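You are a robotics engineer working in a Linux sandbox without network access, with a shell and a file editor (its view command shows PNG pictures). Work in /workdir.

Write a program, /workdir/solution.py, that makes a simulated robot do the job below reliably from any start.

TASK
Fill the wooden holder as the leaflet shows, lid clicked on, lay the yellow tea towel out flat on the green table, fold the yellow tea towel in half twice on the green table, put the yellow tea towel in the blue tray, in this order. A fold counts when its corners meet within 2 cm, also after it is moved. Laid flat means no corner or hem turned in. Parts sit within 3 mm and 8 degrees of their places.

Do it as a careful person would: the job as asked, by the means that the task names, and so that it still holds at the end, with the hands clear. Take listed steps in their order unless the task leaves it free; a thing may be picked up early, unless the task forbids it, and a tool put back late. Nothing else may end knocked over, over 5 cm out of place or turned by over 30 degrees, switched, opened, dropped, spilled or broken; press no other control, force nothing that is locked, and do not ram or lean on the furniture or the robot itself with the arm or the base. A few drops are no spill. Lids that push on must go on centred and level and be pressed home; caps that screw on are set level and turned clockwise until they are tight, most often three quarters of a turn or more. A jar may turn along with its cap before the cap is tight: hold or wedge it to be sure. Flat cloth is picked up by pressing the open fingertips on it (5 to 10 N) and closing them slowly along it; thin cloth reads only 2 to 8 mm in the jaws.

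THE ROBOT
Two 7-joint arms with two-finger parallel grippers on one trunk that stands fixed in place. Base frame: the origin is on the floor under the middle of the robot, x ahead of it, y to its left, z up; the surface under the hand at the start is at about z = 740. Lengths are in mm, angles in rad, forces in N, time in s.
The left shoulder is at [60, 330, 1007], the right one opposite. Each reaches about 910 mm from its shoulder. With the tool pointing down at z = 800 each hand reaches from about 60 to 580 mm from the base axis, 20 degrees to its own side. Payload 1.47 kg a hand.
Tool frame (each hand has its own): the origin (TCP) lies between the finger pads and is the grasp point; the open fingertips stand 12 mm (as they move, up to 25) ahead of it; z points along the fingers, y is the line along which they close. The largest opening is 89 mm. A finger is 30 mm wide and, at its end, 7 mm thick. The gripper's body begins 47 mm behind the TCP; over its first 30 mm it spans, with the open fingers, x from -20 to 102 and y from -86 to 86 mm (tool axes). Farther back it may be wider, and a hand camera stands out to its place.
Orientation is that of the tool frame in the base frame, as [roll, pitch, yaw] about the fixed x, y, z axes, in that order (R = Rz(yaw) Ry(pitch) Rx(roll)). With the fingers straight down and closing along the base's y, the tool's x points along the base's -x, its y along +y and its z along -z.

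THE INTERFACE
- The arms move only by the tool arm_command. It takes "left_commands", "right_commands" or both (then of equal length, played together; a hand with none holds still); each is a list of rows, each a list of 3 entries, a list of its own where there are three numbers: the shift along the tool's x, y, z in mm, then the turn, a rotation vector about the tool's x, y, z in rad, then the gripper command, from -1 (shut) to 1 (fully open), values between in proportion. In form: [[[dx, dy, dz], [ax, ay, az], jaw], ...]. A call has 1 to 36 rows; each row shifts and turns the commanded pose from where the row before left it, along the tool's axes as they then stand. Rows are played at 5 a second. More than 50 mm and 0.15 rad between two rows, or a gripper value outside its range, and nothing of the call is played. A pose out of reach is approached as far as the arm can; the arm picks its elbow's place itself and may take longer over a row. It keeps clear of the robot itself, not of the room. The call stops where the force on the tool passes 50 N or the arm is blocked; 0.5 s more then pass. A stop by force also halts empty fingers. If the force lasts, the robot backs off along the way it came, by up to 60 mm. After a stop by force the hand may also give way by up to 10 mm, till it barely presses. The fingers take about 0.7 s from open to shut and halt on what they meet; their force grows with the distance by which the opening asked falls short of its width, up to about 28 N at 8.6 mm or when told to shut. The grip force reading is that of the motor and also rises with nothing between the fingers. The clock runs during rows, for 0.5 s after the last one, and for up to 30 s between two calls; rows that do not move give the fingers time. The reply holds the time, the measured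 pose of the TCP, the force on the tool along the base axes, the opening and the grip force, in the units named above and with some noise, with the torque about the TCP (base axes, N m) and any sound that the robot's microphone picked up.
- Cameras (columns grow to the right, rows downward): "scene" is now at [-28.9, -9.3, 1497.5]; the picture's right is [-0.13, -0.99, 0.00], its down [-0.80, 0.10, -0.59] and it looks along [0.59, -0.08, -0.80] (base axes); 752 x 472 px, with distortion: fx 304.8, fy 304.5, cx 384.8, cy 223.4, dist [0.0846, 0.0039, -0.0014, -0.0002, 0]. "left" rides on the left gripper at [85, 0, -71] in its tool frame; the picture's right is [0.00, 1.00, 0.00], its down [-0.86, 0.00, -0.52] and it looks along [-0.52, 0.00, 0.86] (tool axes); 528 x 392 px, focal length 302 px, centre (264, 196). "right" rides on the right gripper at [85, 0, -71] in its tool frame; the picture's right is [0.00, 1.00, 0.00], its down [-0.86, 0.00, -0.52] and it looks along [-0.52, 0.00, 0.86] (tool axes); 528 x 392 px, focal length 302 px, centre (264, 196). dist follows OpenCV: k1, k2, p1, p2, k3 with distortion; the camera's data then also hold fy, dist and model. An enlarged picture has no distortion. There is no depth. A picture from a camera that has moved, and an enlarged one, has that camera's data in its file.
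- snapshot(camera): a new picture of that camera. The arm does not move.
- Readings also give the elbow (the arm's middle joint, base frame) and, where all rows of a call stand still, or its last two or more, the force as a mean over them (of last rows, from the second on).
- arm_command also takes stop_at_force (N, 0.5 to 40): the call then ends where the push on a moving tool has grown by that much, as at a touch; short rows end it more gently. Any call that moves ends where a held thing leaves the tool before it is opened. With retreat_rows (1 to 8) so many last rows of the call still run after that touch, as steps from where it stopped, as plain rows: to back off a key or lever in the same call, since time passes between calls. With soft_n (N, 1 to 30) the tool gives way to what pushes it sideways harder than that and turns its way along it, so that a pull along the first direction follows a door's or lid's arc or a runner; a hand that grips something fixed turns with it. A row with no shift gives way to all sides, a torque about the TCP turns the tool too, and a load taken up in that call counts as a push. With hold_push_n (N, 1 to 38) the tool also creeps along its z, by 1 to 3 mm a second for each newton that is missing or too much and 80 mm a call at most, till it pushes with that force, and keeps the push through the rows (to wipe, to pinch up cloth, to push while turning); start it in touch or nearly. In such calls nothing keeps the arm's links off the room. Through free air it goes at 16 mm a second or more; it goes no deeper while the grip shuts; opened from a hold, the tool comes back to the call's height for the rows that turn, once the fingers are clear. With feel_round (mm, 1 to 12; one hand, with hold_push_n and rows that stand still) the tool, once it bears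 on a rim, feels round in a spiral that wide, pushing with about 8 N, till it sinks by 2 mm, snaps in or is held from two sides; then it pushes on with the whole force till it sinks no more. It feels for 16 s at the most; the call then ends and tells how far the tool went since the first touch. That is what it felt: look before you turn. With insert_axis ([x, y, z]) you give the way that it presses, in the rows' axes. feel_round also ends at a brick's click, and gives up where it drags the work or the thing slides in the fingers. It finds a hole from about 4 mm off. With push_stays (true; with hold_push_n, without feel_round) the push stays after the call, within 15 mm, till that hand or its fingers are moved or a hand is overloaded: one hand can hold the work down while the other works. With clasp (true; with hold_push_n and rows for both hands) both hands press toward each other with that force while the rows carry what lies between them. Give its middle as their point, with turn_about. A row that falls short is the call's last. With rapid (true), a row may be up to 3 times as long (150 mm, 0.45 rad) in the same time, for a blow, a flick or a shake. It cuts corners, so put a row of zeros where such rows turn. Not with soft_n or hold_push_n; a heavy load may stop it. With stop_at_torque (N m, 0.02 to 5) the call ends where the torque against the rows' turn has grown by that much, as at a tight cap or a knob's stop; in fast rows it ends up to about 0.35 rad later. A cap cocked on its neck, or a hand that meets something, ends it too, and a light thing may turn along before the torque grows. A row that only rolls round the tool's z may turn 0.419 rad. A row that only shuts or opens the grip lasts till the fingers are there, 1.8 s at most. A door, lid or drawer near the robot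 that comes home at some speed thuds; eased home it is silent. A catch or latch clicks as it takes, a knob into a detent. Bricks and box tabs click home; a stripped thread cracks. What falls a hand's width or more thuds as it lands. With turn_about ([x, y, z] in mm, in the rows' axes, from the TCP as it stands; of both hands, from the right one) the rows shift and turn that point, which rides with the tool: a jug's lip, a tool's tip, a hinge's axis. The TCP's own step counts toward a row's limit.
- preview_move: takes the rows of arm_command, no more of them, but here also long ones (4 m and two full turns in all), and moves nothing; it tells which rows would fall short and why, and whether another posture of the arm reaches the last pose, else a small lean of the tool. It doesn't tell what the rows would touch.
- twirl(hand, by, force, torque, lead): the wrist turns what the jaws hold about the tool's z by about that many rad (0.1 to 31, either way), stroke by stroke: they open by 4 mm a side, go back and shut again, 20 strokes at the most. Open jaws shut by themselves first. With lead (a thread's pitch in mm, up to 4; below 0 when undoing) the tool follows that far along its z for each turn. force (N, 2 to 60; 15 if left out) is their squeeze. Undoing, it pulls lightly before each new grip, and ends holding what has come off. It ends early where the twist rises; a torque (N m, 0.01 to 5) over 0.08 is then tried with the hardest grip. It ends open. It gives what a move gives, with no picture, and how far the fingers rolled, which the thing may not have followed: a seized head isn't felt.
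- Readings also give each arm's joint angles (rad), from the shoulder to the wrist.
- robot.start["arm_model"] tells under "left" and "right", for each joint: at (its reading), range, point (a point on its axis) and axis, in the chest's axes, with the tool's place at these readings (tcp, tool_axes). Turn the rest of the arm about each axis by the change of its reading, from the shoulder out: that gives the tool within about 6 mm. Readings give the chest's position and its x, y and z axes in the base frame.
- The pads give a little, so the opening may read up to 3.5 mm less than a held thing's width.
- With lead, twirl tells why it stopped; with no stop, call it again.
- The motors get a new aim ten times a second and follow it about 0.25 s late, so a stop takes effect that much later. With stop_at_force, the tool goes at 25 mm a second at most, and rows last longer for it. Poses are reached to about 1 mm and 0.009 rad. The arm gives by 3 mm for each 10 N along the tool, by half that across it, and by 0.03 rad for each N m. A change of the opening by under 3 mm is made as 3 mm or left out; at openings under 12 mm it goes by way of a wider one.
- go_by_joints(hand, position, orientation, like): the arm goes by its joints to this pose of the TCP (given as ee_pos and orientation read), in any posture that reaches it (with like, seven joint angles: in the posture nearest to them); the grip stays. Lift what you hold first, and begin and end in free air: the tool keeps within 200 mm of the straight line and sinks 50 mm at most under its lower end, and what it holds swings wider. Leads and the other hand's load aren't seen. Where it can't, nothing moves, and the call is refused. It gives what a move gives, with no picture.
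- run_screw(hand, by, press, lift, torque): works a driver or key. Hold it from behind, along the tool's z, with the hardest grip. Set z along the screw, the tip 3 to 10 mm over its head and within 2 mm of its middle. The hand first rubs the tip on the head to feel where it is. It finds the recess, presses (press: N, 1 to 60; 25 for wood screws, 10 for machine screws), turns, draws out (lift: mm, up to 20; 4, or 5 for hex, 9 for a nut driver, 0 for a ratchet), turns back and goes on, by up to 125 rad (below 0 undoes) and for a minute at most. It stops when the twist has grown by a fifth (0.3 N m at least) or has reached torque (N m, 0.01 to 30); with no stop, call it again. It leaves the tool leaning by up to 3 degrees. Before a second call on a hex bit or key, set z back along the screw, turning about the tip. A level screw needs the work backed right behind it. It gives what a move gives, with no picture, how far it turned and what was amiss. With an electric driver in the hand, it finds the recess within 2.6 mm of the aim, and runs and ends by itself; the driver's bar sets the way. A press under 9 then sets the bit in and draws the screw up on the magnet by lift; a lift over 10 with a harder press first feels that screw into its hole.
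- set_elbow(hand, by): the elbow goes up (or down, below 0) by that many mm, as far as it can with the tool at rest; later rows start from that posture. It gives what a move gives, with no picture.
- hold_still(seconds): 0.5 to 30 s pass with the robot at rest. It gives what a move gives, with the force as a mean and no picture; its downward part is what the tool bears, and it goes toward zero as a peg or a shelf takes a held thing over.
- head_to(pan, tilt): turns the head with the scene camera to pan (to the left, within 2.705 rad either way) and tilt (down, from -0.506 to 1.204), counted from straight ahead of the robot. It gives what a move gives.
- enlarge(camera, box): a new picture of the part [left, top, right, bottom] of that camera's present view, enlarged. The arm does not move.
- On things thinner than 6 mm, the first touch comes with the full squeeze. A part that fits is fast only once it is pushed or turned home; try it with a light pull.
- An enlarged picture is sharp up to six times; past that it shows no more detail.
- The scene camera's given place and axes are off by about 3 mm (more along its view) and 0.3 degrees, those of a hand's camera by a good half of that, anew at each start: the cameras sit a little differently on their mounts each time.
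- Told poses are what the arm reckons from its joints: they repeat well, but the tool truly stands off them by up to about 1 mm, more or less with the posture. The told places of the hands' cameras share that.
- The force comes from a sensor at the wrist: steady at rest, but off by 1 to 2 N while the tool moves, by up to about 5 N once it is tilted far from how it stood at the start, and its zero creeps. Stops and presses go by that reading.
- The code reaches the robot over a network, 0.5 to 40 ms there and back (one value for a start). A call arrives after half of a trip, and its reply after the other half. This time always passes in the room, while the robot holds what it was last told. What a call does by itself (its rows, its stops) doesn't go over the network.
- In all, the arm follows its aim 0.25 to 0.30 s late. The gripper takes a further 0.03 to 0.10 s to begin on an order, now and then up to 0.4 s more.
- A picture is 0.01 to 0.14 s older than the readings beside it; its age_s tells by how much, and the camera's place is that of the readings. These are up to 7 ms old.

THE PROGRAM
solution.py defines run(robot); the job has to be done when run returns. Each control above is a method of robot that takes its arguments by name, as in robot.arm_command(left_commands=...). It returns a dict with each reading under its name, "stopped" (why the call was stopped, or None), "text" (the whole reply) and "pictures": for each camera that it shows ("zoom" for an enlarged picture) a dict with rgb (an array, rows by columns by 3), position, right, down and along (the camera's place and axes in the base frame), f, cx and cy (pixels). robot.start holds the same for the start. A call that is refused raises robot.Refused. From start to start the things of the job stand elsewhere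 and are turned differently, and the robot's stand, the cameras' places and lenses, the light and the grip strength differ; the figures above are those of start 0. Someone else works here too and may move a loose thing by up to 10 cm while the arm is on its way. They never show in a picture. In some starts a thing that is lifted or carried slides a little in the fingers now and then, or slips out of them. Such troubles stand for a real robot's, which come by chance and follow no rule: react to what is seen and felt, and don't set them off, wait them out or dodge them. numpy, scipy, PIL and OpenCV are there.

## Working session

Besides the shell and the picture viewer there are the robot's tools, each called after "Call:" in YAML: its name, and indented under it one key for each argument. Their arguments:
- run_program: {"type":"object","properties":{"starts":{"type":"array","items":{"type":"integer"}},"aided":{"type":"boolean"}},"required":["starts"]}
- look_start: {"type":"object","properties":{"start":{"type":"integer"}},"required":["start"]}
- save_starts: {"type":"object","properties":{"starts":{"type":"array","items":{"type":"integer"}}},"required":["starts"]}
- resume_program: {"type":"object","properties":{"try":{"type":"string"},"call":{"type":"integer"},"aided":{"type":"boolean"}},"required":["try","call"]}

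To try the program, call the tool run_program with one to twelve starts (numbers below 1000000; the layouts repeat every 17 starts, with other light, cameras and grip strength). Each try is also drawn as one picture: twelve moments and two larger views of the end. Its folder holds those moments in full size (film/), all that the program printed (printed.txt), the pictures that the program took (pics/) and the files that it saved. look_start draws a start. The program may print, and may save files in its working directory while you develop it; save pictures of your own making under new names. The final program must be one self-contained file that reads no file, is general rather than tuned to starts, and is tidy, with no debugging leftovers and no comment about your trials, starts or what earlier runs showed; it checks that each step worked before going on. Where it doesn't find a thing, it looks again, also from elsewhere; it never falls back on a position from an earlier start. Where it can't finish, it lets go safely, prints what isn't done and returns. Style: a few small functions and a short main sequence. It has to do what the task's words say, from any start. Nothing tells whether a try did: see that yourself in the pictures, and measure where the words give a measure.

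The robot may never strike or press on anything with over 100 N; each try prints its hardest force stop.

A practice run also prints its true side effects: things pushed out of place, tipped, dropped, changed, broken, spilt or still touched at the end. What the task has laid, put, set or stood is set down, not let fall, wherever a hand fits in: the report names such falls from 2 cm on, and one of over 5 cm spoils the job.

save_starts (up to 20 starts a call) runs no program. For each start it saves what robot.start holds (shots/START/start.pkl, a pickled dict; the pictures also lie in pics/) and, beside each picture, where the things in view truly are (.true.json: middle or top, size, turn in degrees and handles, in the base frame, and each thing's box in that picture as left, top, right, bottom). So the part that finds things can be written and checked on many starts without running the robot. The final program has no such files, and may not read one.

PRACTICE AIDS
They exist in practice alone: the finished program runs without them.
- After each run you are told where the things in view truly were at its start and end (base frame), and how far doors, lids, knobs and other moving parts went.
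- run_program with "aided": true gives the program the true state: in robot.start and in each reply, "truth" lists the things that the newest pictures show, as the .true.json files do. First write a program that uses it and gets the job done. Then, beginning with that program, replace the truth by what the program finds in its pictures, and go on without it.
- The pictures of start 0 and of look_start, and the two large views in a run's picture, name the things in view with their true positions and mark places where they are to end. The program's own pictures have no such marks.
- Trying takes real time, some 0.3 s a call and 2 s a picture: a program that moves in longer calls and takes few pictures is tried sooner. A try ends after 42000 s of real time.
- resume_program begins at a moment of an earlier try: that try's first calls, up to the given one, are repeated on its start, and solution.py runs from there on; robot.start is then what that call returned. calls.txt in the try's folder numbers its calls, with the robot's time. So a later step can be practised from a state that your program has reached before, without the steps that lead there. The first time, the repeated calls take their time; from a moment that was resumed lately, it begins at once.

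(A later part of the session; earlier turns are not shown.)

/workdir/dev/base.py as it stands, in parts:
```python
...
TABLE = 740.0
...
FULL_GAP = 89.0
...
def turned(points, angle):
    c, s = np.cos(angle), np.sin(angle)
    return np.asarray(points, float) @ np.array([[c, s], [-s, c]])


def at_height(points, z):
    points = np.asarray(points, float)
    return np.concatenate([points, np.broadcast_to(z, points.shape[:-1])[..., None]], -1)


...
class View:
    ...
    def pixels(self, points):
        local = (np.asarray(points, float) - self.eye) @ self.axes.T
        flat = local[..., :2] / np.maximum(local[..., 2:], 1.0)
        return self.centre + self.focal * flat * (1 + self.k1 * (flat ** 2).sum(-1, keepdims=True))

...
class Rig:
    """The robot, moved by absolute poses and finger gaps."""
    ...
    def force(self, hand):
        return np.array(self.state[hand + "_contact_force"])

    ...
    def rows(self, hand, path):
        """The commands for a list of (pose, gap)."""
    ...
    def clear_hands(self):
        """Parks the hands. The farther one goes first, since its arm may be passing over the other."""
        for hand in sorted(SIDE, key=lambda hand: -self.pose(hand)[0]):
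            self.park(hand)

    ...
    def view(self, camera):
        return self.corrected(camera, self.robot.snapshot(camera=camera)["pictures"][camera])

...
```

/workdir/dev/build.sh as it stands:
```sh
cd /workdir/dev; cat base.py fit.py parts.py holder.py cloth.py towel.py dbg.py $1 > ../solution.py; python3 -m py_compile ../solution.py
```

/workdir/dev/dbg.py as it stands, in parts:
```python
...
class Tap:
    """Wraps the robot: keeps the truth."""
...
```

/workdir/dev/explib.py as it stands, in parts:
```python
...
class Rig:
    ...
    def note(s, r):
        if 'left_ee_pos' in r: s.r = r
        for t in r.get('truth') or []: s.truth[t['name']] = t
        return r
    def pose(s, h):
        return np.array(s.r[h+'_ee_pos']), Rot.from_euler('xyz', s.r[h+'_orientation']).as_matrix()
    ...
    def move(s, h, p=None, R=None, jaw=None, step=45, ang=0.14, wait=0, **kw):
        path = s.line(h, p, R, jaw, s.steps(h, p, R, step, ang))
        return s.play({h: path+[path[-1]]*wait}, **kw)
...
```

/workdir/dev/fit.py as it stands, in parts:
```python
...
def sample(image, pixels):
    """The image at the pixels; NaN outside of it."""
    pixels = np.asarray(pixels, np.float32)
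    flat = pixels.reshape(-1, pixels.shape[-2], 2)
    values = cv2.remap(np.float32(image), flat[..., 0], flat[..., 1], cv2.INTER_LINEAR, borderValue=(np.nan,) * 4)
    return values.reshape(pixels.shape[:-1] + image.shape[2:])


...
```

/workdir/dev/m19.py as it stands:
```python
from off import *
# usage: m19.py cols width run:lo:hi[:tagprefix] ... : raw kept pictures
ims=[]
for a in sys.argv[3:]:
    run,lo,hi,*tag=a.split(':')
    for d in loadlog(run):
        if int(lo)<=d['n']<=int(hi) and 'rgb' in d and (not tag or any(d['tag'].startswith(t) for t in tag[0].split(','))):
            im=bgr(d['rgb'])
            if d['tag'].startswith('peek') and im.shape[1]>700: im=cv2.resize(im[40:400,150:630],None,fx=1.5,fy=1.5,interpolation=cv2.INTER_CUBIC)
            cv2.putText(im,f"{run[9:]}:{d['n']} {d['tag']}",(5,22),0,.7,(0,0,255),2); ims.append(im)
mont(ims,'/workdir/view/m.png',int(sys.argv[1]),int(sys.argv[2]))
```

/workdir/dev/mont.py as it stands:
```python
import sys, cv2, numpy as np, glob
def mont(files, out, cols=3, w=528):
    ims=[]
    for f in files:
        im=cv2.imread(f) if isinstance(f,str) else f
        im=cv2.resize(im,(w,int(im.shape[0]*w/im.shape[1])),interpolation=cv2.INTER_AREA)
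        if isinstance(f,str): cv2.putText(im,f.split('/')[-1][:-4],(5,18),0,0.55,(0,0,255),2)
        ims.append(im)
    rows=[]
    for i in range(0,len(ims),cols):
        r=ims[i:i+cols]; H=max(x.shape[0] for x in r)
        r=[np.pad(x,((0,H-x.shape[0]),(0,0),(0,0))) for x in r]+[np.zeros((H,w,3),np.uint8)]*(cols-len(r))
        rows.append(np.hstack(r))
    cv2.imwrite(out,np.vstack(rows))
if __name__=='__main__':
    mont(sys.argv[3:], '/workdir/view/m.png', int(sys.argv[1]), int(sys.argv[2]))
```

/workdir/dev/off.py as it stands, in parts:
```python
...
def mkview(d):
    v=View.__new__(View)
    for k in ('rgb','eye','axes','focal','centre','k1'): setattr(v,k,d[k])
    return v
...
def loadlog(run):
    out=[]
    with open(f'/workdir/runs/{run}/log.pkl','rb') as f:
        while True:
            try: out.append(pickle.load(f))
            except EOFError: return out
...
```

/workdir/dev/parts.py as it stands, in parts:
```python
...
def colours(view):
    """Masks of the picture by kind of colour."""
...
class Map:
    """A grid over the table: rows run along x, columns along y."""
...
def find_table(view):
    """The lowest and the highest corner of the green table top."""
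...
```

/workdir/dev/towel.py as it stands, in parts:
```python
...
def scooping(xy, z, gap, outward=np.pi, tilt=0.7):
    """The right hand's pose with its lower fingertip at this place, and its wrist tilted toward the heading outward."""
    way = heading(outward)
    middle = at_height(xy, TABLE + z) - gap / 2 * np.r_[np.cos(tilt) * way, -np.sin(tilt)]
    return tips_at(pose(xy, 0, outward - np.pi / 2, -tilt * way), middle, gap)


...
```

```bash
cd /workdir/runs; for s in 139 142 143; do awk '/STAGE 3/{p=1} p{print} /DONE/{p=0}' 071_start$s/notes.txt | sed -E 's/ open.*//; s/head pan.*//' | cut -c1-170 | sed "s/^/$s /"; done; cd ../dev; python3 m19.py 4 400 071_start139:592:617 071_start142:406:431
```

```text
139 [581 1191s] STAGE 3
139 [581 1191s] jutting? [ 400.96 -188.99] 54.2 -1.62 272.76
139 [591 1208s] JUTTED area 32 [160. 198. 155. 197.] [0.74, 0.74, 0.27, 0.26] [[237, -179, 729], [247, -171, 715], [245, -185, 722], [244, -179, 726]]
139 [591 1208s] jutting? [ 347.38 -105.11] 0.62 -0.01 272.76
139 [593 1218s] ASTRAY 27.31 {'right': array([-25.59,   1.21,   9.45,  -0.01,  -0.22,   0.  ])} 
139 [594 1218s]   under across [23. 13. 15. 16.] along [-60. -52. -66. -60.] z [-11. -25. -18. -14.] w 30.0 88.8
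139 [596 1220s]   raised across [43. 38. 42. 38.] along [-55. -49. -62. -56.] z [  7. -21. -14.   1.] w 30.0 89.3
139 [598 1222s]   shut across [ 1. 14. 12. -2.] along [-55. -49. -61. -57.] z [ 5. -6. -3.  4.] w 30.0 4.5
139 [603 1236s]   carried [[652, -552, 946], [614, -502, 760], [683, -499, 744], [658, -549, 918]]
139 [606 1240s]   carried [[451, -568, 800], [609, -488, 745], [648, -483, 769], [462, -566, 770]]
139 [609 1242s]   carried [[408, -581, 752], [602, -482, 745], [625, -471, 758], [440, -571, 745]]
139 [611 1244s]    release at [array([ 397.59, -527.93,   40.48])]
139 [617 1250s] TRAY area 38 [100. 262. 114. 274.] [0.31, 0.12, 0.09, 0.08, 0.07] [[387, -576, 745], [602, -482, 745], [625, -471, 758], [440, -571, 745]]
139 [617 1250s] in tray? -58.26 38314.06 [100.05 262.48 114.11 273.58]
139 [617 1250s] DONE False 260.46
142 [395 690s] STAGE 3
142 [395 690s] jutting? [397.72 -71.9 ] 50.76 -1.56 272.96
142 [405 710s] JUTTED area 33 [163. 200. 151. 200.] [0.69, 0.31, 0.27, 0.24] [[228, -135, 725], [247, -150, 725], [245, -160, 728], [231, -137, 722]]
142 [405 710s] jutting? [350.43 -77.98] 3.47 0.01 272.96
142 [407 719s] ASTRAY 27.9 {'right': array([-26.29,   0.28,   9.35,   0.01,  -0.23,   0.01])} 
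142 [408 719s]   under across [32. 13. 15. 29.] along [-42. -57. -67. -44.] z [-15. -15. -12. -18.] w 30.4 88.8
142 [410 721s]   raised across [40. 34. 34. 47.] along [-41. -55. -65. -37.] z [20. -6. -4. 11.] w 30.4 88.8
142 [412 723s]   shut across [  9. -15.  -3.   7.] along [-41. -53. -61. -33.] z [24.  1. 12.  3.] w 30.4 6.0
142 [417 737s]   carried [[705, -487, 970], [737, -463, 889], [707, -509, 959], [715, -478, 951]]
142 [420 741s]   carried [[516, -420, 823], [554, -394, 745], [518, -442, 812], [526, -411, 804]]
142 [423 743s]   carried [[465, -403, 769], [553, -394, 746], [459, -418, 753], [475, -393, 750]]
142 [425 745s]    release at [array([ 480.51, -368.58,   42.63])]
142 [431 752s] TRAY area 36 [116. 248. 145. 231.] [0.3, 0.29, 0.18, 0.12, 0.04] [[439, -392, 747], [553, -394, 745], [449, -408, 745], [440, -391, 745]]
142 [431 752s] in tray? 14.34 36317.19 [116.14 248.03 145.34 231.41]
142 [431 752s] DONE True 114.04
143 [436 837s] STAGE 3
143 [436 837s] jutting? [458.12 -40.13] 58.05 -1.63 326.07
143 [446 855s] JUTTED area 34 [156. 211. 153. 209.] [0.74, 0.48, 0.27, 0.25] [[295, -124, 754], [293, -115, 729], [296, -129, 738], [298, -129, 740]]
143 [446 855s] jutting? [412.48 -49.69] 12.4 0.01 326.07
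143 [456 871s] JUTTED area 32 [158. 198. 154. 197.] [0.7, 0.49, 0.29, 0.24] [[283, -121, 735], [304, -114, 708], [293, -127, 721], [292, -127, 726]]
143 [456 871s] jutting? [400.95 -47.7 ] 0.87 -0.01 326.07
143 [459 880s]   under across [57. 34. 47. 48.] along [-59. -52. -65. -65.] z [ -5. -32. -19. -14.] w 30.0 88.8
143 [461 882s]   raised across [49. 54. 54. 52.] along [-56. -40. -57. -60.] z [28.  9. 16. 15.] w 30.0 88.8
143 [463 885s]   shut across [16. 19. 19. 20.] along [-56. -37. -55. -58.] z [37.  7. 17. 17.] w 30.0 13.2
143 [468 898s]   carried [[676, -456, 985], [673, -438, 955], [671, -454, 964], [670, -457, 964]]
143 [471 902s]   carried [[477, -425, 840], [476, -406, 811], [471, -421, 818], [472, -425, 816]]
143 [474 904s]   carried [[428, -417, 788], [422, -401, 760], [419, -414, 766], [419, -419, 765]]
143 [476 906s]    release at [array([ 440.8 , -362.24,   39.8 ])]
143 [482 915s] TRAY area 37 [154. 236. 155. 233.] [0.5, 0.29, 0.2, 0.16] [[411, -415, 760], [410, -408, 745], [409, -421, 745], [410, -422, 746]]
143 [482 915s] in tray? 17.66 37162.5 [153.87 236.28 154.92 233.01]
143 [482 915s] DONE True 16.58
```

View /workdir/view/m.png

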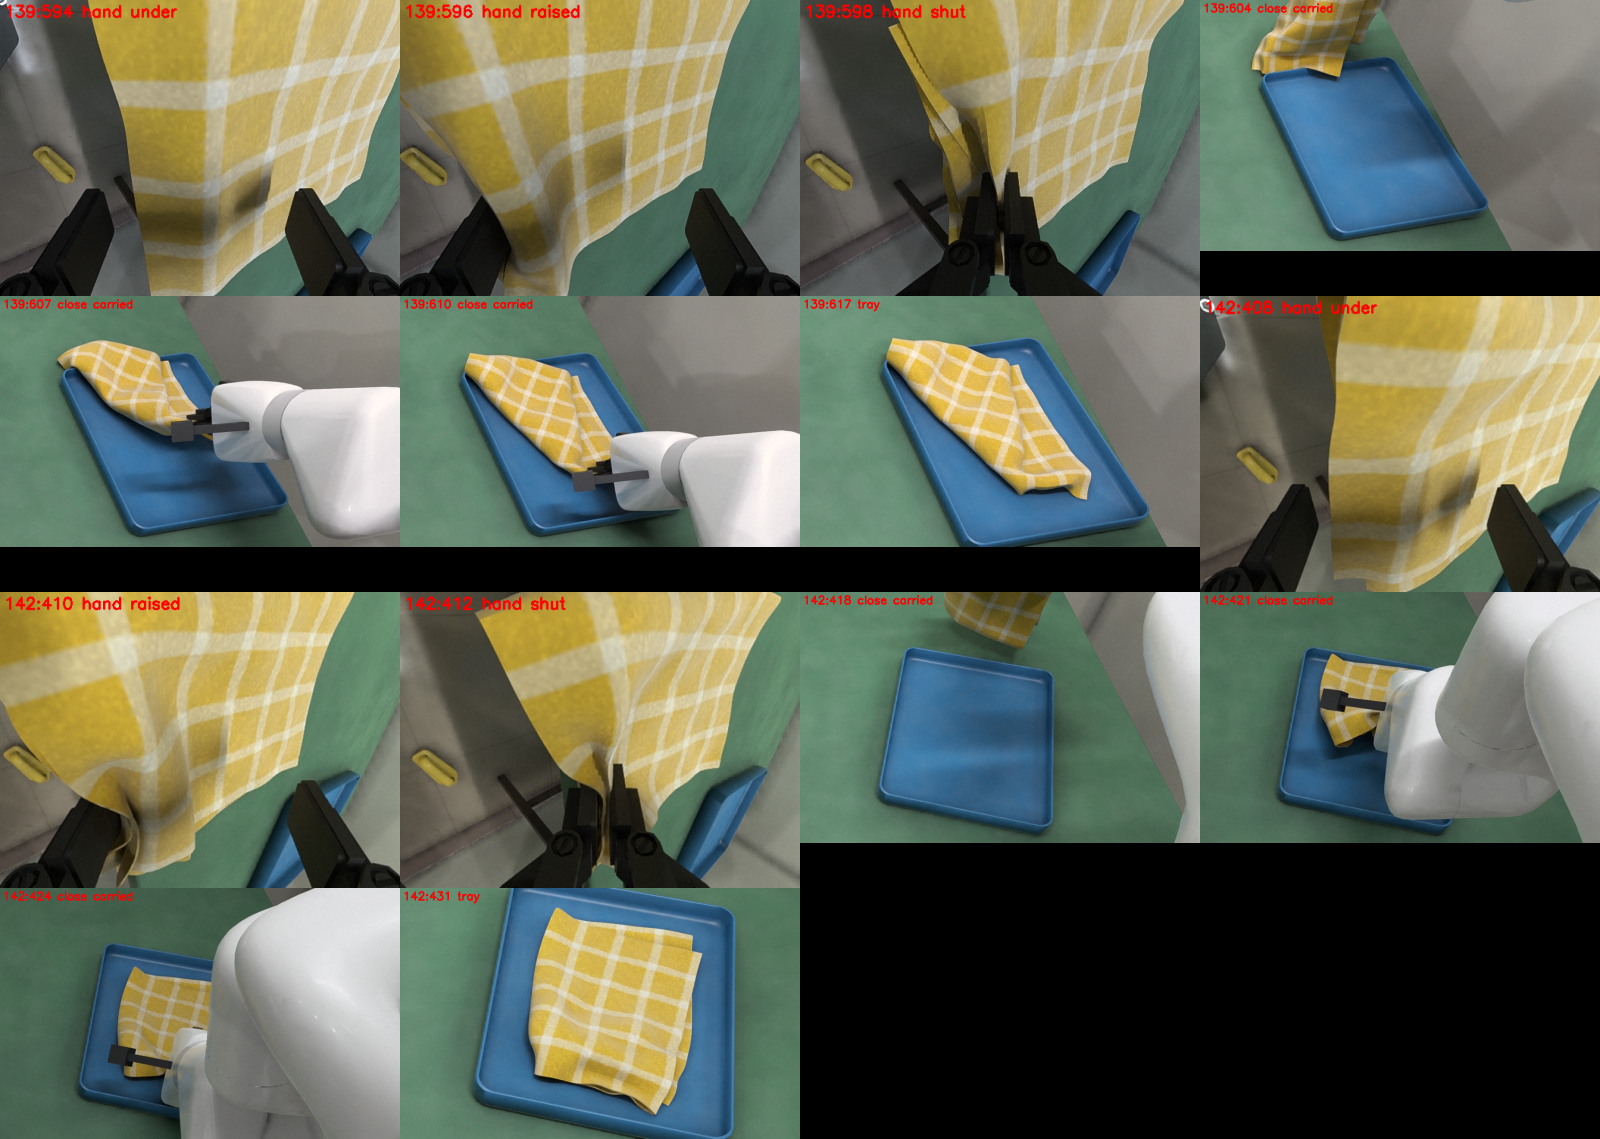

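```bash
cd /workdir/runs; grep -E "^ *(592|593|595)\b" 071_start139/calls.txt | cut -c1-300; sed -n 160,262p ../dev/base.py; cat ../dev/e28.py | head -40
```

```text
592 1214.1 s arm_command
593 1217.9 s arm_command
595 1220.0 s arm_command
    def pose(self, hand):
        place = self.state[hand + "_ee_pos"]
        axes = Rotation.from_euler("xyz", self.state[hand + "_orientation"]).as_matrix()
        wrist = bearing(hand, place) + SIDE[hand] * self.state[hand + "_joint angles"][6]
        return pose_of(place, axes * [1, -1, -1], wrist)

    def rows(self, hand, path):
        """The commands for a list of (pose, gap)."""
        last, rows = self.pose(hand), []
        for p, gap in path:
            axes = tool_axes(last)
            turn = Rotation.from_matrix(axes.T @ tool_axes(p)).as_rotvec()
            jaw = float(np.clip(2 * gap / FULL_GAP - 1, -1, 1))
            rows.append([((p - last)[:3] @ axes).round(4).tolist(), turn.round(6).tolist(), jaw])
            last = p
        return rows

    def can_reach(self, hand, poses, gap):
        rows = self.rows(hand, [(p, gap) for p in poses])
        return "fall short" not in self.robot.preview_move(**{hand + "_commands": rows})["text"]

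    def play(self, paths, **options):
        """Plays lists of (pose, gap), one entry a row; tells whether the robot stopped early."""
        rows = {hand: self.rows(hand, path) for hand, path in paths.items()}
        for first in range(0, max(map(len, rows.values())), 36):
            commands = {hand + "_commands": rows[hand][first:first + 36] for hand in rows}
            self.state = self.robot.arm_command(**commands, **options)
            self.parked -= set(paths)
            self.sounds += [line for line in self.state["text"].splitlines() if line.startswith("heard")]
            self.gap.update({hand: paths[hand][first:first + 36][-1][1] for hand in paths})
            astray = max(np.linalg.norm((self.pose(hand) - paths[hand][first:first + 36][-1][0])[:3]) for hand in paths)
            if astray > 20 and not self.state["stopped"] and "hold_push_n" not in options:
                note("ASTRAY", astray, {h: self.pose(h) - paths[h][first:first + 36][-1][0] for h in paths}, self.state["text"].splitlines()[-1][:200])
            if self.state["stopped"] or astray > 25:
                return True
        return False

    def move(self, goals, gap=None, step=45.0, rest=0, **options):
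        """Takes each hand in goals through its pose or list of poses, all hands in step."""
        legs = {hand: np.vstack([self.pose(hand), goal]) for hand, goal in goals.items()}
        paths = {hand: [] for hand in goals}
        for spans in zip(*(np.diff(leg, axis=0) for leg in legs.values())):
            count = max(max(np.linalg.norm(s[:3]) / step, (abs(s[3]) + np.linalg.norm(s[4:])) / 0.14) for s in spans)
            count = max(1, int(np.ceil(count)))
            for (hand, path), span in zip(paths.items(), spans):
                start = path[-1] if path else legs[hand][0]
                path += [start + span * k / count for k in range(1, count + 1)]
        return self.play({hand: [(p, self.gap[hand] if gap is None else gap) for p in path + path[-1:] * rest]
                          for hand, path in paths.items()}, **options)

    def rise(self, hand, z=TABLE + 130):
        now = self.pose(hand)
        if now[2] < z - 5:
            self.move({hand: upright(hand, now, z, now[3])})

    def look(self, hand, xy, height):
        """The hand camera's view from above a place, with the fingers open."""
        self.rise(hand)
        self.move({hand: upright(hand, xy, TABLE + height)}, gap=FULL_GAP, rest=1)
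        return self.view(hand)

    def park(self, hand):
        """Takes an empty hand out of the head's view of the table."""
        if hand in self.parked:
            return
        self.rise(hand)
        goal = pose((270, 540 * SIDE[hand]), 1020, 0.8 * SIDE[hand])
        for _ in range(2):
            try:
                self.state = self.robot.go_by_joints(
                    hand=hand, position=goal[:3].tolist(), like=[-0.8, -0.6, 0, 2.5, 0, 1.25, 0],
                    orientation=Rotation.from_matrix(tool_axes(goal)).as_euler("xyz").tolist())
                break
            except self.robot.Refused:
                note("PARK refused")
                self.move({hand: [upright(hand, (400, 330 * SIDE[hand]), 1000), goal]})
        self.parked.add(hand)

    def clear_hands(self):
        """Parks the hands. The farther one goes first, since its arm may be passing over the other."""
        for hand in sorted(SIDE, key=lambda hand: -self.pose(hand)[0]):
            self.park(hand)

    def corrected(self, camera, picture):
        view = View(picture)
        view.eye -= self.scene_error * (camera == "scene")
        return view

    def view(self, camera):
        return self.corrected(camera, self.robot.snapshot(camera=camera)["pictures"][camera])

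    def seek(self, find, name):
        """The head's view and what find makes of it. While that is None, the head turns and looks again."""
        pan, tilt = self.robot.start["head pan, tilt"]
        for aside, down in [(0.4, 0), (-0.4, 0), (0, 0.2), (0, 0), (0, 0)]:
            view = self.view("scene")
            if (found := find(view)) is not None:
                return view, found
            self.state = self.robot.head_to(pan=pan + aside, tilt=min(tilt + down, 1.2))
        raise Trouble(f"the {name} is nowhere to be seen")

    def close_view(self, camera, whole, points):
        """An enlarged picture that just holds the points; whole is a present view of that camera."""
def scooping(xy, z, gap, outward, tilt):
    way = heading(outward)
    middle = at_height(xy, TABLE + z) - gap / 2 * np.r_[np.cos(tilt) * way, -np.sin(tilt)]
    return tips_at(pose(xy, 0, outward - np.pi / 2, -tilt * way), middle, gap)
def run(robot):
    robot = Tap(robot); rig = Rig(robot)
    hand = 'right'
    rig.clear_hands()
    rig.move({hand: pose((400, -100), 900, np.pi / 2)}, gap=89)
    def prev(ps, gap):
        last, rows = rig.pose(hand), []
        for p in ps:
            axes = tool_axes(last); turn = Rotation.from_matrix(axes.T @ tool_axes(p)).as_rotvec()
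            rows.append([((p - last)[:3] @ axes).tolist(), turn.tolist(), 2 * gap / 89 - 1]); last = p
        t = robot.preview_move(right_commands=rows)['text'].splitlines()[0]
        return t
    zs = np.arange(40, -81, -5)
    import re
    for gap, slant in [(88, 0), (60, 0), (0, 0), (88, 0.5), (88, -0.5), (0, 0.5), (0, -0.5)]:
        for tilt in (1.2, 1.0, 0.85, 0.7, 0.55, 0.4):
            out = []
            for x in (300, 285, 270, 255, 240, 225):
                t = prev([scooping((x, -60), z, gap, np.pi + slant, tilt) for z in zs], gap)
                m = re.search(r'row (\d+)', t)
                out.append('  ok' if 'every row' in t else '%4d' % (zs[int(m.group(1)) - 1] + 5))
            note(gap, slant, tilt, *out)
```

```bash
cd /workdir; grep -l "  ok" runs/06*/notes.txt | head -2; head -6 $(grep -l "  ok" runs/06*/notes.txt | tail -1); grep -E "\] 88 -?0.5 " $(grep -l "  ok" runs/06*/notes.txt | tail -1) | cut -c1-70; cat > dev/e31.py <<'E'
def run(robot):
    import re
    robot = Tap(robot); rig = Rig(robot)
    hand = 'right'
    rig.clear_hands()
    front = find_table(rig.view('scene'))[0][0]; note('front', front)
    rig.move({hand: scooping((front - 45, -100), 120, 89, np.pi, 0.5)}, gap=89)
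    def prev(ps, gap):
        return robot.preview_move(right_commands=rig.rows(hand, [(p, gap) for p in ps]))['text']
    zs = np.arange(40, -81, -5)
    note(prev([scooping((front - 7, -110), z, 89, np.pi, 0.85) for z in zs], 89)[:600])
    for y in (-260, -200, -150, -100, -50, 0, 60, 120):
        for slant in (0, 0.4, -0.4):
            line = []
            for tilt in (1.0, 0.85, 0.7, 0.55):
                out = []
                for x in (275, 265, 245, 228):
                    t = prev([scooping((x, y), z, 89, np.pi + slant, tilt) for z in zs], 89).splitlines()[0]
                    m = re.search(r'row (\d+)', t)
                    out.append(' ok' if 'every row' in t else '%3d' % (zs[int(m.group(1)) - 1] + 5))
                line.append(' '.join(out))
            note('%4d %4.1f' % (y, slant), ' | '.join(line))
E
sh dev/build.sh e31.py
```

```text
runs/068_start6/notes.txt
[9 11s] 88 0 1.2  -50  -40  -30   15   15   15
[15 11s] 88 0 1.0   ok  -75  -60   -5    0    0
[21 11s] 88 0 0.85   ok   ok   ok  -70  -15  -10
[27 11s] 88 0 0.7   ok   ok   ok   ok  -25  -20
[33 11s] 88 0 0.55   ok   ok   ok   ok  -40  -30
[39 11s] 88 0 0.4   ok   ok   ok   ok   ok  -50
[117 11s] 88 0.5 1.2  -45  -45  -35  -25   15   15
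[123 11s] 88 0.5 1.0   ok   ok  -65  -50    0    0
[129 11s] 88 0.5 0.85   ok   ok   ok  -75  -15  -10
[135 11s] 88 0.5 0.7   ok   ok   ok   ok  -30  -25
[141 11s] 88 0.5 0.55   ok   ok   ok   ok   ok  -35
[147 11s] 88 0.5 0.4   ok   ok   ok   ok   ok  -50
[153 11s] 88 -0.5 1.2  -50  -50  -40  -30   20   15
[159 11s] 88 -0.5 1.0   ok   ok  -70  -55    0    0
[165 11s] 88 -0.5 0.85   ok   ok   ok   ok  -15  -10
[171 11s] 88 -0.5 0.7   ok   ok   ok   ok  -35  -25
[177 11s] 88 -0.5 0.55   ok   ok   ok   ok   ok  -35
[183 11s] 88 -0.5 0.4   ok   ok   ok   ok   ok  -55
```

Call:
run_program:
  starts: [139]
  aided: true

```text
start 139: the program ran to its end; ended at 27 s after 389 calls; force stops 0; side effects: none; picture: runs/072_start139/film.png
truly, at the start (base frame, mm): wooden holder middle [616.0, 383.0, 769.0], turned -88.0 degrees; large pastry ring middle [535.0, 178.0, 748.0], turned 67.0 degrees; medium pastry ring middle [455.0, 448.0, 748.0], turned 98.0 degrees; small pastry ring middle [446.0, 347.0, 748.0], turned -110.0 degrees; tiny pastry ring middle [418.0, 45.0, 748.0], turned -39.0 degrees; round cake stamp middle [367.0, 176.0, 765.0], turned 137.0 degrees; square cake stamp middle [359.0, 238.0, 765.0], turned -94.0 degrees; triangular cake stamp middle [361.0, 501.0, 765.0], turned 8.0 degrees; oblong cake stamp middle [356.0, 353.0, 765.0], turned 80.0 degrees; dye pot middle [342.0, 431.0, 755.0], turned -58.0 degrees; dye pot lid middle [288.0, 270.0, 746.0], turned -104.0 degrees; yellow tea towel middle [490.0, -31.0, 759.0], its own corners [[401.0, -83.0, 741.0], [493.0, -152.0, 749.0], [631.0, 34.0, 741.0], [475.0, 99.0, 741.0]], 27% lying open; green table top [615.0, -50.0, 740.0], turned -90.0 degrees; tray top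 [488.0, -502.0, 744.0], turned -84.0 degrees
truly, at the end (base frame, mm): wooden holder middle [616.0, 383.0, 769.0], turned -88.0 degrees; large pastry ring middle [535.0, 178.0, 748.0], turned 67.0 degrees; medium pastry ring middle [455.0, 448.0, 748.0], turned 98.0 degrees; small pastry ring middle [446.0, 347.0, 748.0], turned -110.0 degrees; tiny pastry ring middle [418.0, 45.0, 748.0], turned -39.0 degrees; round cake stamp middle [367.0, 176.0, 765.0], turned 137.0 degrees; square cake stamp middle [359.0, 238.0, 765.0], turned -94.0 degrees; triangular cake stamp middle [361.0, 501.0, 765.0], turned 8.0 degrees; oblong cake stamp middle [356.0, 353.0, 765.0], turned 80.0 degrees; dye pot middle [342.0, 431.0, 755.0], turned -58.0 degrees; dye pot lid middle [288.0, 270.0, 746.0], turned -104.0 degrees; yellow tea towel middle [490.0, -31.0, 759.0], its own corners [[401.0, -83.0, 741.0], [493.0, -152.0, 749.0], [631.0, 34.0, 741.0], [475.0, 99.0, 741.0]], 27% lying open; green table top [615.0, -50.0, 740.0], turned -90.0 degrees; tray top [488.0, -502.0, 744.0], turned -84.0 degrees
```

```bash
cd /workdir; cut -d']' -f2- runs/072*/notes.txt | cut -c1-400
```

```text
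 front 272.73
 every row is in reach
 -260  0.0  45  45  45  45 |  45  45  45  45 |  45  45  45  45 |  45  45  45  45
 -260  0.4  45  45  45  45 |  45  45  45  45 |  45  45  45  45 |  45  45  45  45
 -260 -0.4  45  45  45  45 |  45  45  45  45 |  45  45  45  45 |  45  45  45  45
 -200  0.0  45  45  45  45 |  45  45  45  45 |  ok  45  45  45 |  ok  ok  45  45
 -200  0.4  45  45  45  45 |  45  45  45  45 |  45  45  45  45 |  ok  45  45  45
 -200 -0.4 -75 -65  -5   0 |  ok  ok -15 -10 |  ok  ok  ok -25 |  ok  ok  ok -35
 -150  0.0 -65 -60  -5   0 |  ok  ok -15 -10 |  ok  ok -30 -25 |  ok  ok  ok -35
 -150  0.4 -70  45  45  45 |  ok  ok  45  45 |  ok  ok  ok  45 |  ok  ok  ok -35
 -150 -0.4 -75 -65  -5   0 |  ok  ok -15 -10 |  ok  ok -35 -25 |  ok  ok  ok -35
 -100  0.0 -65 -60  -5   0 |  ok  ok -15 -10 |  ok  ok -30 -25 |  ok  ok  ok -35
 -100  0.4 -70 -60  -5   0 |  ok  ok -15 -10 |  ok  ok  ok -25 |  ok  ok  ok -35
 -100 -0.4 -75 -65  -5   0 |  ok  ok -15 -10 |  ok  ok  ok -25 |  ok  ok  ok -35
  -50  0.0 -65 -60  -5   0 |  ok  ok -15 -10 |  ok  ok -30 -25 |  ok  ok  ok -35
  -50  0.4 -70 -60  -5   0 |  ok  ok -15 -10 |  ok  ok  ok -25 |  ok  ok  ok -35
  -50 -0.4 -75 -60  -5   0 |  ok  ok -15 -10 |  ok  ok  ok -25 |  ok  ok  ok -35
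    0  0.0 -65 -60  -5   0 |  ok  ok -15 -10 |  ok  ok -30 -25 |  ok  ok  ok -35
    0  0.4 -70 -60  -5   0 |  ok  ok -15 -10 |  ok  ok  ok -25 |  ok  ok  ok -35
    0 -0.4 -70 -65  -5   0 |  ok  ok -15 -10 |  ok  ok  ok -25 |  ok  ok  ok -35
   60  0.0 -65 -60  -5   0 |  ok  ok -15 -10 |  ok  ok -30 -25 |  ok  ok  ok -35
   60  0.4 -70 -60  -5   0 |  ok  ok -15 -10 |  ok  ok  ok -25 |  ok  ok  ok -35
   60 -0.4 -70 -65  -5   0 |  ok  ok -15 -10 |  ok  ok  ok -25 |  ok  ok  ok -35
  120  0.0 -65 -60  -5   0 |  ok  ok -15 -10 |  ok  ok -30 -25 |  ok  ok  ok -35
  120  0.4 -70 -60  -5   0 |  ok  ok -15 -10 |  ok  ok  ok -25 |  ok  ok  ok -35
  120 -0.4  45 -65  -5  45 |  45  45  45  45 |  ok  45  45  45 |  ok  ok  ok -35
```

```bash
cd /workdir; cat > dev/e31.py <<'E'
def run(robot):
    robot = Tap(robot); rig = Rig(robot)
    hand = 'right'
    rig.clear_hands()
    front = find_table(rig.view('scene'))[0][0]; note('front', front)
    for y in (-120, -30):
      for way in ([(45, 120, 0.5), (45, -28, 0.6), (22, -40, 0.75), (7, -45, 0.85)],
                [(45, 120, 0.5), (45, -28, 0.55), (27, -32, 0.55), (16, -40, 0.7), (7, -45, 0.85)],
                [(45, 120, 0.5), (45, -20, 0.5), (33, -30, 0.52), (20, -35, 0.58), (7, -45, 0.85)],
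                [(45, 120, 0.5), (45, -20, 0.5), (33, -33, 0.55), (20, -38, 0.62), (7, -45, 0.8)]):
        under = [scooping((front - out, y), z, FULL_GAP, np.pi, tilt) for out, z, tilt in way]
        rig.move({hand: under[0]}, gap=FULL_GAP)
        rig.move({hand: under[1:]}, step=15, rest=1)
        note(y, way[1:], rig.pose(hand) - under[-1], [l for l in rig.state['text'].splitlines() if not l.startswith(('left_', 'right_', 'chest', 'head', 'time'))][:2], rig.force(hand))
        p = scooping((front - 7, y), 2, FULL_GAP)
        rig.move({hand: p}, step=8, rest=1); note('   up', rig.pose(hand) - p)
        rig.move({hand: under[::-1]}, step=15); note('   back', rig.pose(hand) - under[0])
E
sh dev/build.sh e31.py
```

```text
(no output)
```

Call:
resume_program:
  try: "072_start139"
  call: 2

```text
start 139: the program ran to its end; ended at 96 s after 35 calls; force stops 0; side effects: none; picture: runs/073_start139/film.png
truly, at the start (base frame, mm): wooden holder middle [616.0, 383.0, 769.0], turned -88.0 degrees; large pastry ring middle [535.0, 178.0, 748.0], turned 67.0 degrees; medium pastry ring middle [455.0, 448.0, 748.0], turned 98.0 degrees; small pastry ring middle [446.0, 347.0, 748.0], turned -110.0 degrees; tiny pastry ring middle [418.0, 45.0, 748.0], turned -39.0 degrees; round cake stamp middle [367.0, 176.0, 765.0], turned 137.0 degrees; square cake stamp middle [359.0, 238.0, 765.0], turned -94.0 degrees; triangular cake stamp middle [361.0, 501.0, 765.0], turned 8.0 degrees; oblong cake stamp middle [356.0, 353.0, 765.0], turned 80.0 degrees; dye pot middle [342.0, 431.0, 755.0], turned -58.0 degrees; dye pot lid middle [288.0, 270.0, 746.0], turned -104.0 degrees; yellow tea towel middle [490.0, -31.0, 759.0], its own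 corners [[401.0, -83.0, 741.0], [493.0, -152.0, 749.0], [631.0, 34.0, 741.0], [475.0, 99.0, 741.0]], 27% lying open; green table top [615.0, -50.0, 740.0], turned -90.0 degrees; tray top [488.0, -502.0, 744.0], turned -84.0 degrees
truly, at the end (base frame, mm): wooden holder middle [616.0, 383.0, 769.0], turned -88.0 degrees; large pastry ring middle [535.0, 178.0, 748.0], turned 67.0 degrees; medium pastry ring middle [455.0, 448.0, 748.0], turned 98.0 degrees; small pastry ring middle [446.0, 347.0, 748.0], turned -110.0 degrees; tiny pastry ring middle [418.0, 45.0, 748.0], turned -39.0 degrees; round cake stamp middle [367.0, 176.0, 765.0], turned 137.0 degrees; square cake stamp middle [359.0, 238.0, 765.0], turned -94.0 degrees; triangular cake stamp middle [361.0, 501.0, 765.0], turned 8.0 degrees; oblong cake stamp middle [356.0, 353.0, 765.0], turned 80.0 degrees; dye pot middle [342.0, 431.0, 755.0], turned -58.0 degrees; dye pot lid middle [288.0, 270.0, 746.0], turned -104.0 degrees; yellow tea towel middle [490.0, -31.0, 759.0], its own corners [[401.0, -83.0, 741.0], [493.0, -152.0, 749.0], [631.0, 34.0, 741.0], [475.0, 99.0, 741.0]], 27% lying open; green table top [615.0, -50.0, 740.0], turned -90.0 degrees; tray top [488.0, -502.0, 744.0], turned -84.0 degrees
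```

```bash
cd /workdir; cut -d']' -f2- runs/073*/notes.txt | cut -c1-420
```

```text
 front 272.73
 ASTRAY 27.43 {'right': array([-25.96,   0.2 ,   8.85,   0.01,  -0.22,   0.01])} head pan, tilt: [-0.086, 0.99]
 -120 [(45, -28, 0.6), (22, -40, 0.75), (7, -45, 0.85)] [-25.96   0.2    8.85   0.01  -0.22   0.01] ["right hand out of reach, approached as far as the arm can: row 11 (row 11: the arm would meet the robot's body; short by 6.0 mm and 0.052 rad)", "right joints allow a turn about the tool's z of: [1.92, -1.047]"] [-0.4  0.2  0.2]
    up [ 0.45  0.    0.22  0.   -0.01 -0.  ]
 ASTRAY 153.6 {'right': array([  14.31,    0.5 , -152.93,   -0.  ,    0.26,   -0.  ])} head pan, tilt: [-0.086, 0.99]
    back [  14.31    0.5  -152.93   -0.      0.26   -0.  ]
 -120 [(45, -28, 0.55), (27, -32, 0.55), (16, -40, 0.7), (7, -45, 0.85)] [ 0.74 -0.4  -0.55 -0.    0.   -0.  ] ["right joints allow a turn about the tool's z of: [1.571, -0.698]"] [0.3 0.  0.2]
    up [ 0.45  0.4   0.52  0.   -0.   -0.  ]
    back [-0.49  0.6  -0.43  0.01 -0.    0.  ]
 -120 [(45, -20, 0.5), (33, -30, 0.52), (20, -35, 0.58), (7, -45, 0.85)] [ 0.24  0.2   1.05 -0.01 -0.   -0.01] ["right joints allow a turn about the tool's z of: [1.571, -0.698]"] [-0.6 -0.4 -0.3]
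    up [-0.55  0.5  -0.38  0.    0.01  0.  ]
    back [ 0.41  0.1  -0.13  0.   -0.   -0.  ]
 -120 [(45, -20, 0.5), (33, -33, 0.55), (20, -38, 0.62), (7, -45, 0.8)] [-0.01  0.4  -0.39  0.   -0.    0.01] ["right joints allow a turn about the tool's z of: [1.571, -0.698]"] [-0.2 -0.1  0. ]
    up [-0.05  0.1   0.22  0.    0.    0.  ]
    back [-0.69  0.5  -0.33  0.    0.    0.  ]
 ASTRAY 25.7 {'right': array([-23.96,   0.7 ,   9.25,   0.  ,  -0.22,  -0.  ])} head pan, tilt: [-0.086, 0.99]
 -30 [(45, -28, 0.6), (22, -40, 0.75), (7, -45, 0.85)] [-23.96   0.7    9.25   0.    -0.22  -0.  ] ["right hand out of reach, approached as far as the arm can: row 11 (row 11: the arm would meet the robot's body; short by 6.0 mm and 0.052 rad)", "right joints allow a turn about the tool's z of: [1.92, -1.047]"] [-0.2  0.1 -0.2]
    up [-0.95 -0.4  -0.68 -0.    0.   -0.  ]
 ASTRAY 152.49 {'right': array([  14.21,    0.1 , -151.83,   -0.01,    0.25,    0.  ])} head pan, tilt: [-0.086, 0.99]
    back [  14.21    0.1  -151.83   -0.01    0.25    0.  ]
 -30 [(45, -28, 0.55), (27, -32, 0.55), (16, -40, 0.7), (7, -45, 0.85)] [-0.36  0.3   0.65 -0.   -0.   -0.  ] ["right joints allow a turn about the tool's z of: [1.745, -0.698]"] [ 0.4  0.  -0.2]
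    up [0.65 1.   0.22 0.   0.   0.  ]
    back [-0.19 -0.7  -0.73 -0.   -0.01 -0.01]
 -30 [(45, -20, 0.5), (33, -30, 0.52), (20, -35, 0.58), (7, -45, 0.85)] [-0.36  0.4  -0.55  0.   -0.   -0.  ] ["right joints allow a turn about the tool's z of: [1.745, -0.698]"] [0.2 0.2 0. ]
    up [ 0.15 -0.6   0.52  0.    0.    0.  ]
    back [-0.39  0.1  -0.53 -0.01 -0.   -0.01]
 -30 [(45, -20, 0.5), (33, -33, 0.55), (20, -38, 0.62), (7, -45, 0.8)] [-1.11  0.7  -0.49 -0.   -0.    0.01] ["right joints allow a turn about the tool's z of: [1.745, -0.698]"] [-0.1 -0.2  0.1]
    up [ 1.05  0.7   0.22  0.   -0.    0.  ]
    back [-0.39 -0.3  -0.03 -0.    0.    0.  ]
```

```bash
cd /workdir/dev; cp towel.py towel15.py; grep -n -A22 "^class Map" fit.py | head -40; grep -n -A12 "^def colours" fit.py parts.py | cut -d- -f3- | head -16; cat edit.py
```

```text
parts.py:19:def colours(view):
    """Masks of the picture by kind of colour."""
    red, blue = tints(view)
    return {"green": (red < -0.14) & (blue < 0.05), "red": red > 0.55, "blue": (red < -0.15) & (blue > 0.15),
            "warm": (red > 0) & (red < 0.5) & (blue < -0.22), "reddish": red > 0.05,
            "pink": (red > 0.17) & (blue > -0.25), "pale": (red > -0.14) & (red < 0.2) & (blue > -0.25),
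            "yellow": (red > -0.05) & (red < 0.45) & (blue + red < -0.33)}


class Map:
    """A grid over the table: rows run along x, columns along y."""

    def __init__(self, low, high, cell):
def sub(f, a, b, n=1):
    s=open(f).read(); assert s.count(a)>=1, (f, a[:60]); open(f,'w').write(s.replace(a,b,n))
def between(f, a, b, new):
    s=open(f).read(); i=s.index(a); j=s.index(b,i) if b else len(s); open(f,'w').write(s[:i]+new+s[j:])
```

```bash
cd /workdir/dev; sed -n 28,56p parts.py; cat > m50.py <<'E'
from off import *
import glob
def flaps(view, xy, outward):
    band = Map((-20, -220), (10, 220), 1).xy
    yellow = sample(colours(view)["yellow"], view.pixels(at_height(xy + turned(band, outward), TABLE + 2))) > 0.5
    across = band[0, yellow.sum(0) > 4, 1]
    return across.max(initial=0), -across.min(initial=0)
for p in sorted(glob.glob('/workdir/runs/071*/log.pkl')):
    run=p.split('/')[-2]
    for d in loadlog(run):
        if d['tag']=='balance':
            v=mkview(d); C=np.array(d['truth']['own_corners'],float); o,a=turned(C[:,:2]-d['xy'],-d['outward']).T; a=a[o>-100]
            f=flaps(v,d['xy'],d['outward'])
            print(run[9:],d['n'],d['hand'][0],int(f[0]),int(f[1]),int(f[0]-f[1]),'|',int(a.max()+a.min()),end=' ;; ')
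    print()
E
python3 m50.py
```

```text
class Map:
    """A grid over the table: rows run along x, columns along y."""

    def __init__(self, low, high, cell):
        self.low, self.cell = np.array(low, float), cell
        self.shape = tuple(np.ceil((np.array(high) - self.low) / cell).astype(int))
        self.xy = self.low + cell * np.indices(self.shape).transpose(1, 2, 0)

    def layer(self, view, image, z):
        """The image laid onto the level z; 0 where the picture does not reach."""
        return np.nan_to_num(sample(image, view.pixels(at_height(self.xy, z))))

    def value(self, layer, points):
        cells = (np.asarray(points) - self.low) / self.cell
        return ndimage.map_coordinates(np.float32(layer), np.moveaxis(cells, -1, 0), order=1, mode="nearest")

    def filled(self, outline):
        cells = (cv2.convexHull(np.float32(outline))[:, 0] - self.low) / self.cell
        return cv2.fillConvexPoly(np.zeros(self.shape, np.uint8), np.int32(cells[:, ::-1].round()), 1) > 0

    def mean_in(self, layer, inside, radius):
        """At each cell, the mean of the layer over the offsets for which inside(offsets) holds."""
        n = int(radius / self.cell) + 1
        kernel = np.float32(inside(self.cell * (np.indices((2 * n + 1,) * 2).transpose(1, 2, 0) - n)))
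        return cv2.filter2D(layer, -1, kernel / kernel.sum(), borderType=cv2.BORDER_CONSTANT)

    def ring_mean(self, layer, inner, outer):
        return self.mean_in(layer, lambda d: (np.hypot(*d.T).T >= inner) & (np.hypot(*d.T).T <= outer), outer)

132 615 l 159 156 3 | 0 ;; 132 616 r 158 159 -1 | -3 ;; 132 646 l 131 100 31 | 21 ;; 
135 597 l 164 161 3 | -1 ;; 135 598 r 158 158 0 | 0 ;; 135 628 l 120 114 6 | 13 ;; 
136 407 l 160 161 -1 | 2 ;; 136 408 r 154 158 -4 | 0 ;; 136 438 l 130 106 24 | 17 ;; 136 581 l 159 158 1 | 3 ;; 136 582 r 157 157 0 | 2 ;; 136 612 l 134 127 7 | -1 ;; 

139 322 l 159 156 3 | 0 ;; 139 323 r 161 163 -2 | 0 ;; 139 353 l 118 143 -25 | -42 ;; 139 537 l 159 158 1 | 0 ;; 139 538 r 162 162 0 | -3 ;; 139 568 l 94 96 -2 | 0 ;; 
140 350 l 157 156 1 | 4 ;; 140 351 r 173 154 19 | 29 ;; 140 574 l 153 159 -6 | 0 ;; 140 575 r 172 146 26 | 41 ;; 
141 402 l 160 163 -3 | 0 ;; 141 403 r 156 157 -1 | 0 ;; 141 433 l 130 104 26 | 19 ;; 141 622 l 160 163 -3 | 1 ;; 141 623 r 156 156 0 | 1 ;; 141 653 l 130 104 26 | 18 ;; 
142 351 l 158 158 0 | 0 ;; 142 352 r 162 160 2 | 0 ;; 142 382 l 88 114 -26 | -24 ;; 
143 392 l 159 159 0 | 1 ;; 143 393 r 153 159 -6 | -1 ;; 143 423 l 100 100 0 | 1 ;; 143 682 l 160 160 0 | 0 ;; 143 683 r 157 163 -6 | 0 ;; 
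144 516 l 162 163 -1 | 1 ;; 144 517 r 163 160 3 | 0 ;; 144 547 l 127 106 21 | 17 ;; 144 765 l 160 162 -2 | -1 ;; 144 766 r 166 159 7 | 0 ;; 144 796 l 138 114 24 | 34 ;; 

147 474 l 156 158 -2 | 0 ;; 147 475 r 157 156 1 | 2 ;; 147 505 l 105 108 -3 | -25 ;; 147 732 l 160 156 4 | 4 ;; 147 733 r 163 163 0 | -1 ;; 147 763 l 114 102 12 | 2 ;; 
```

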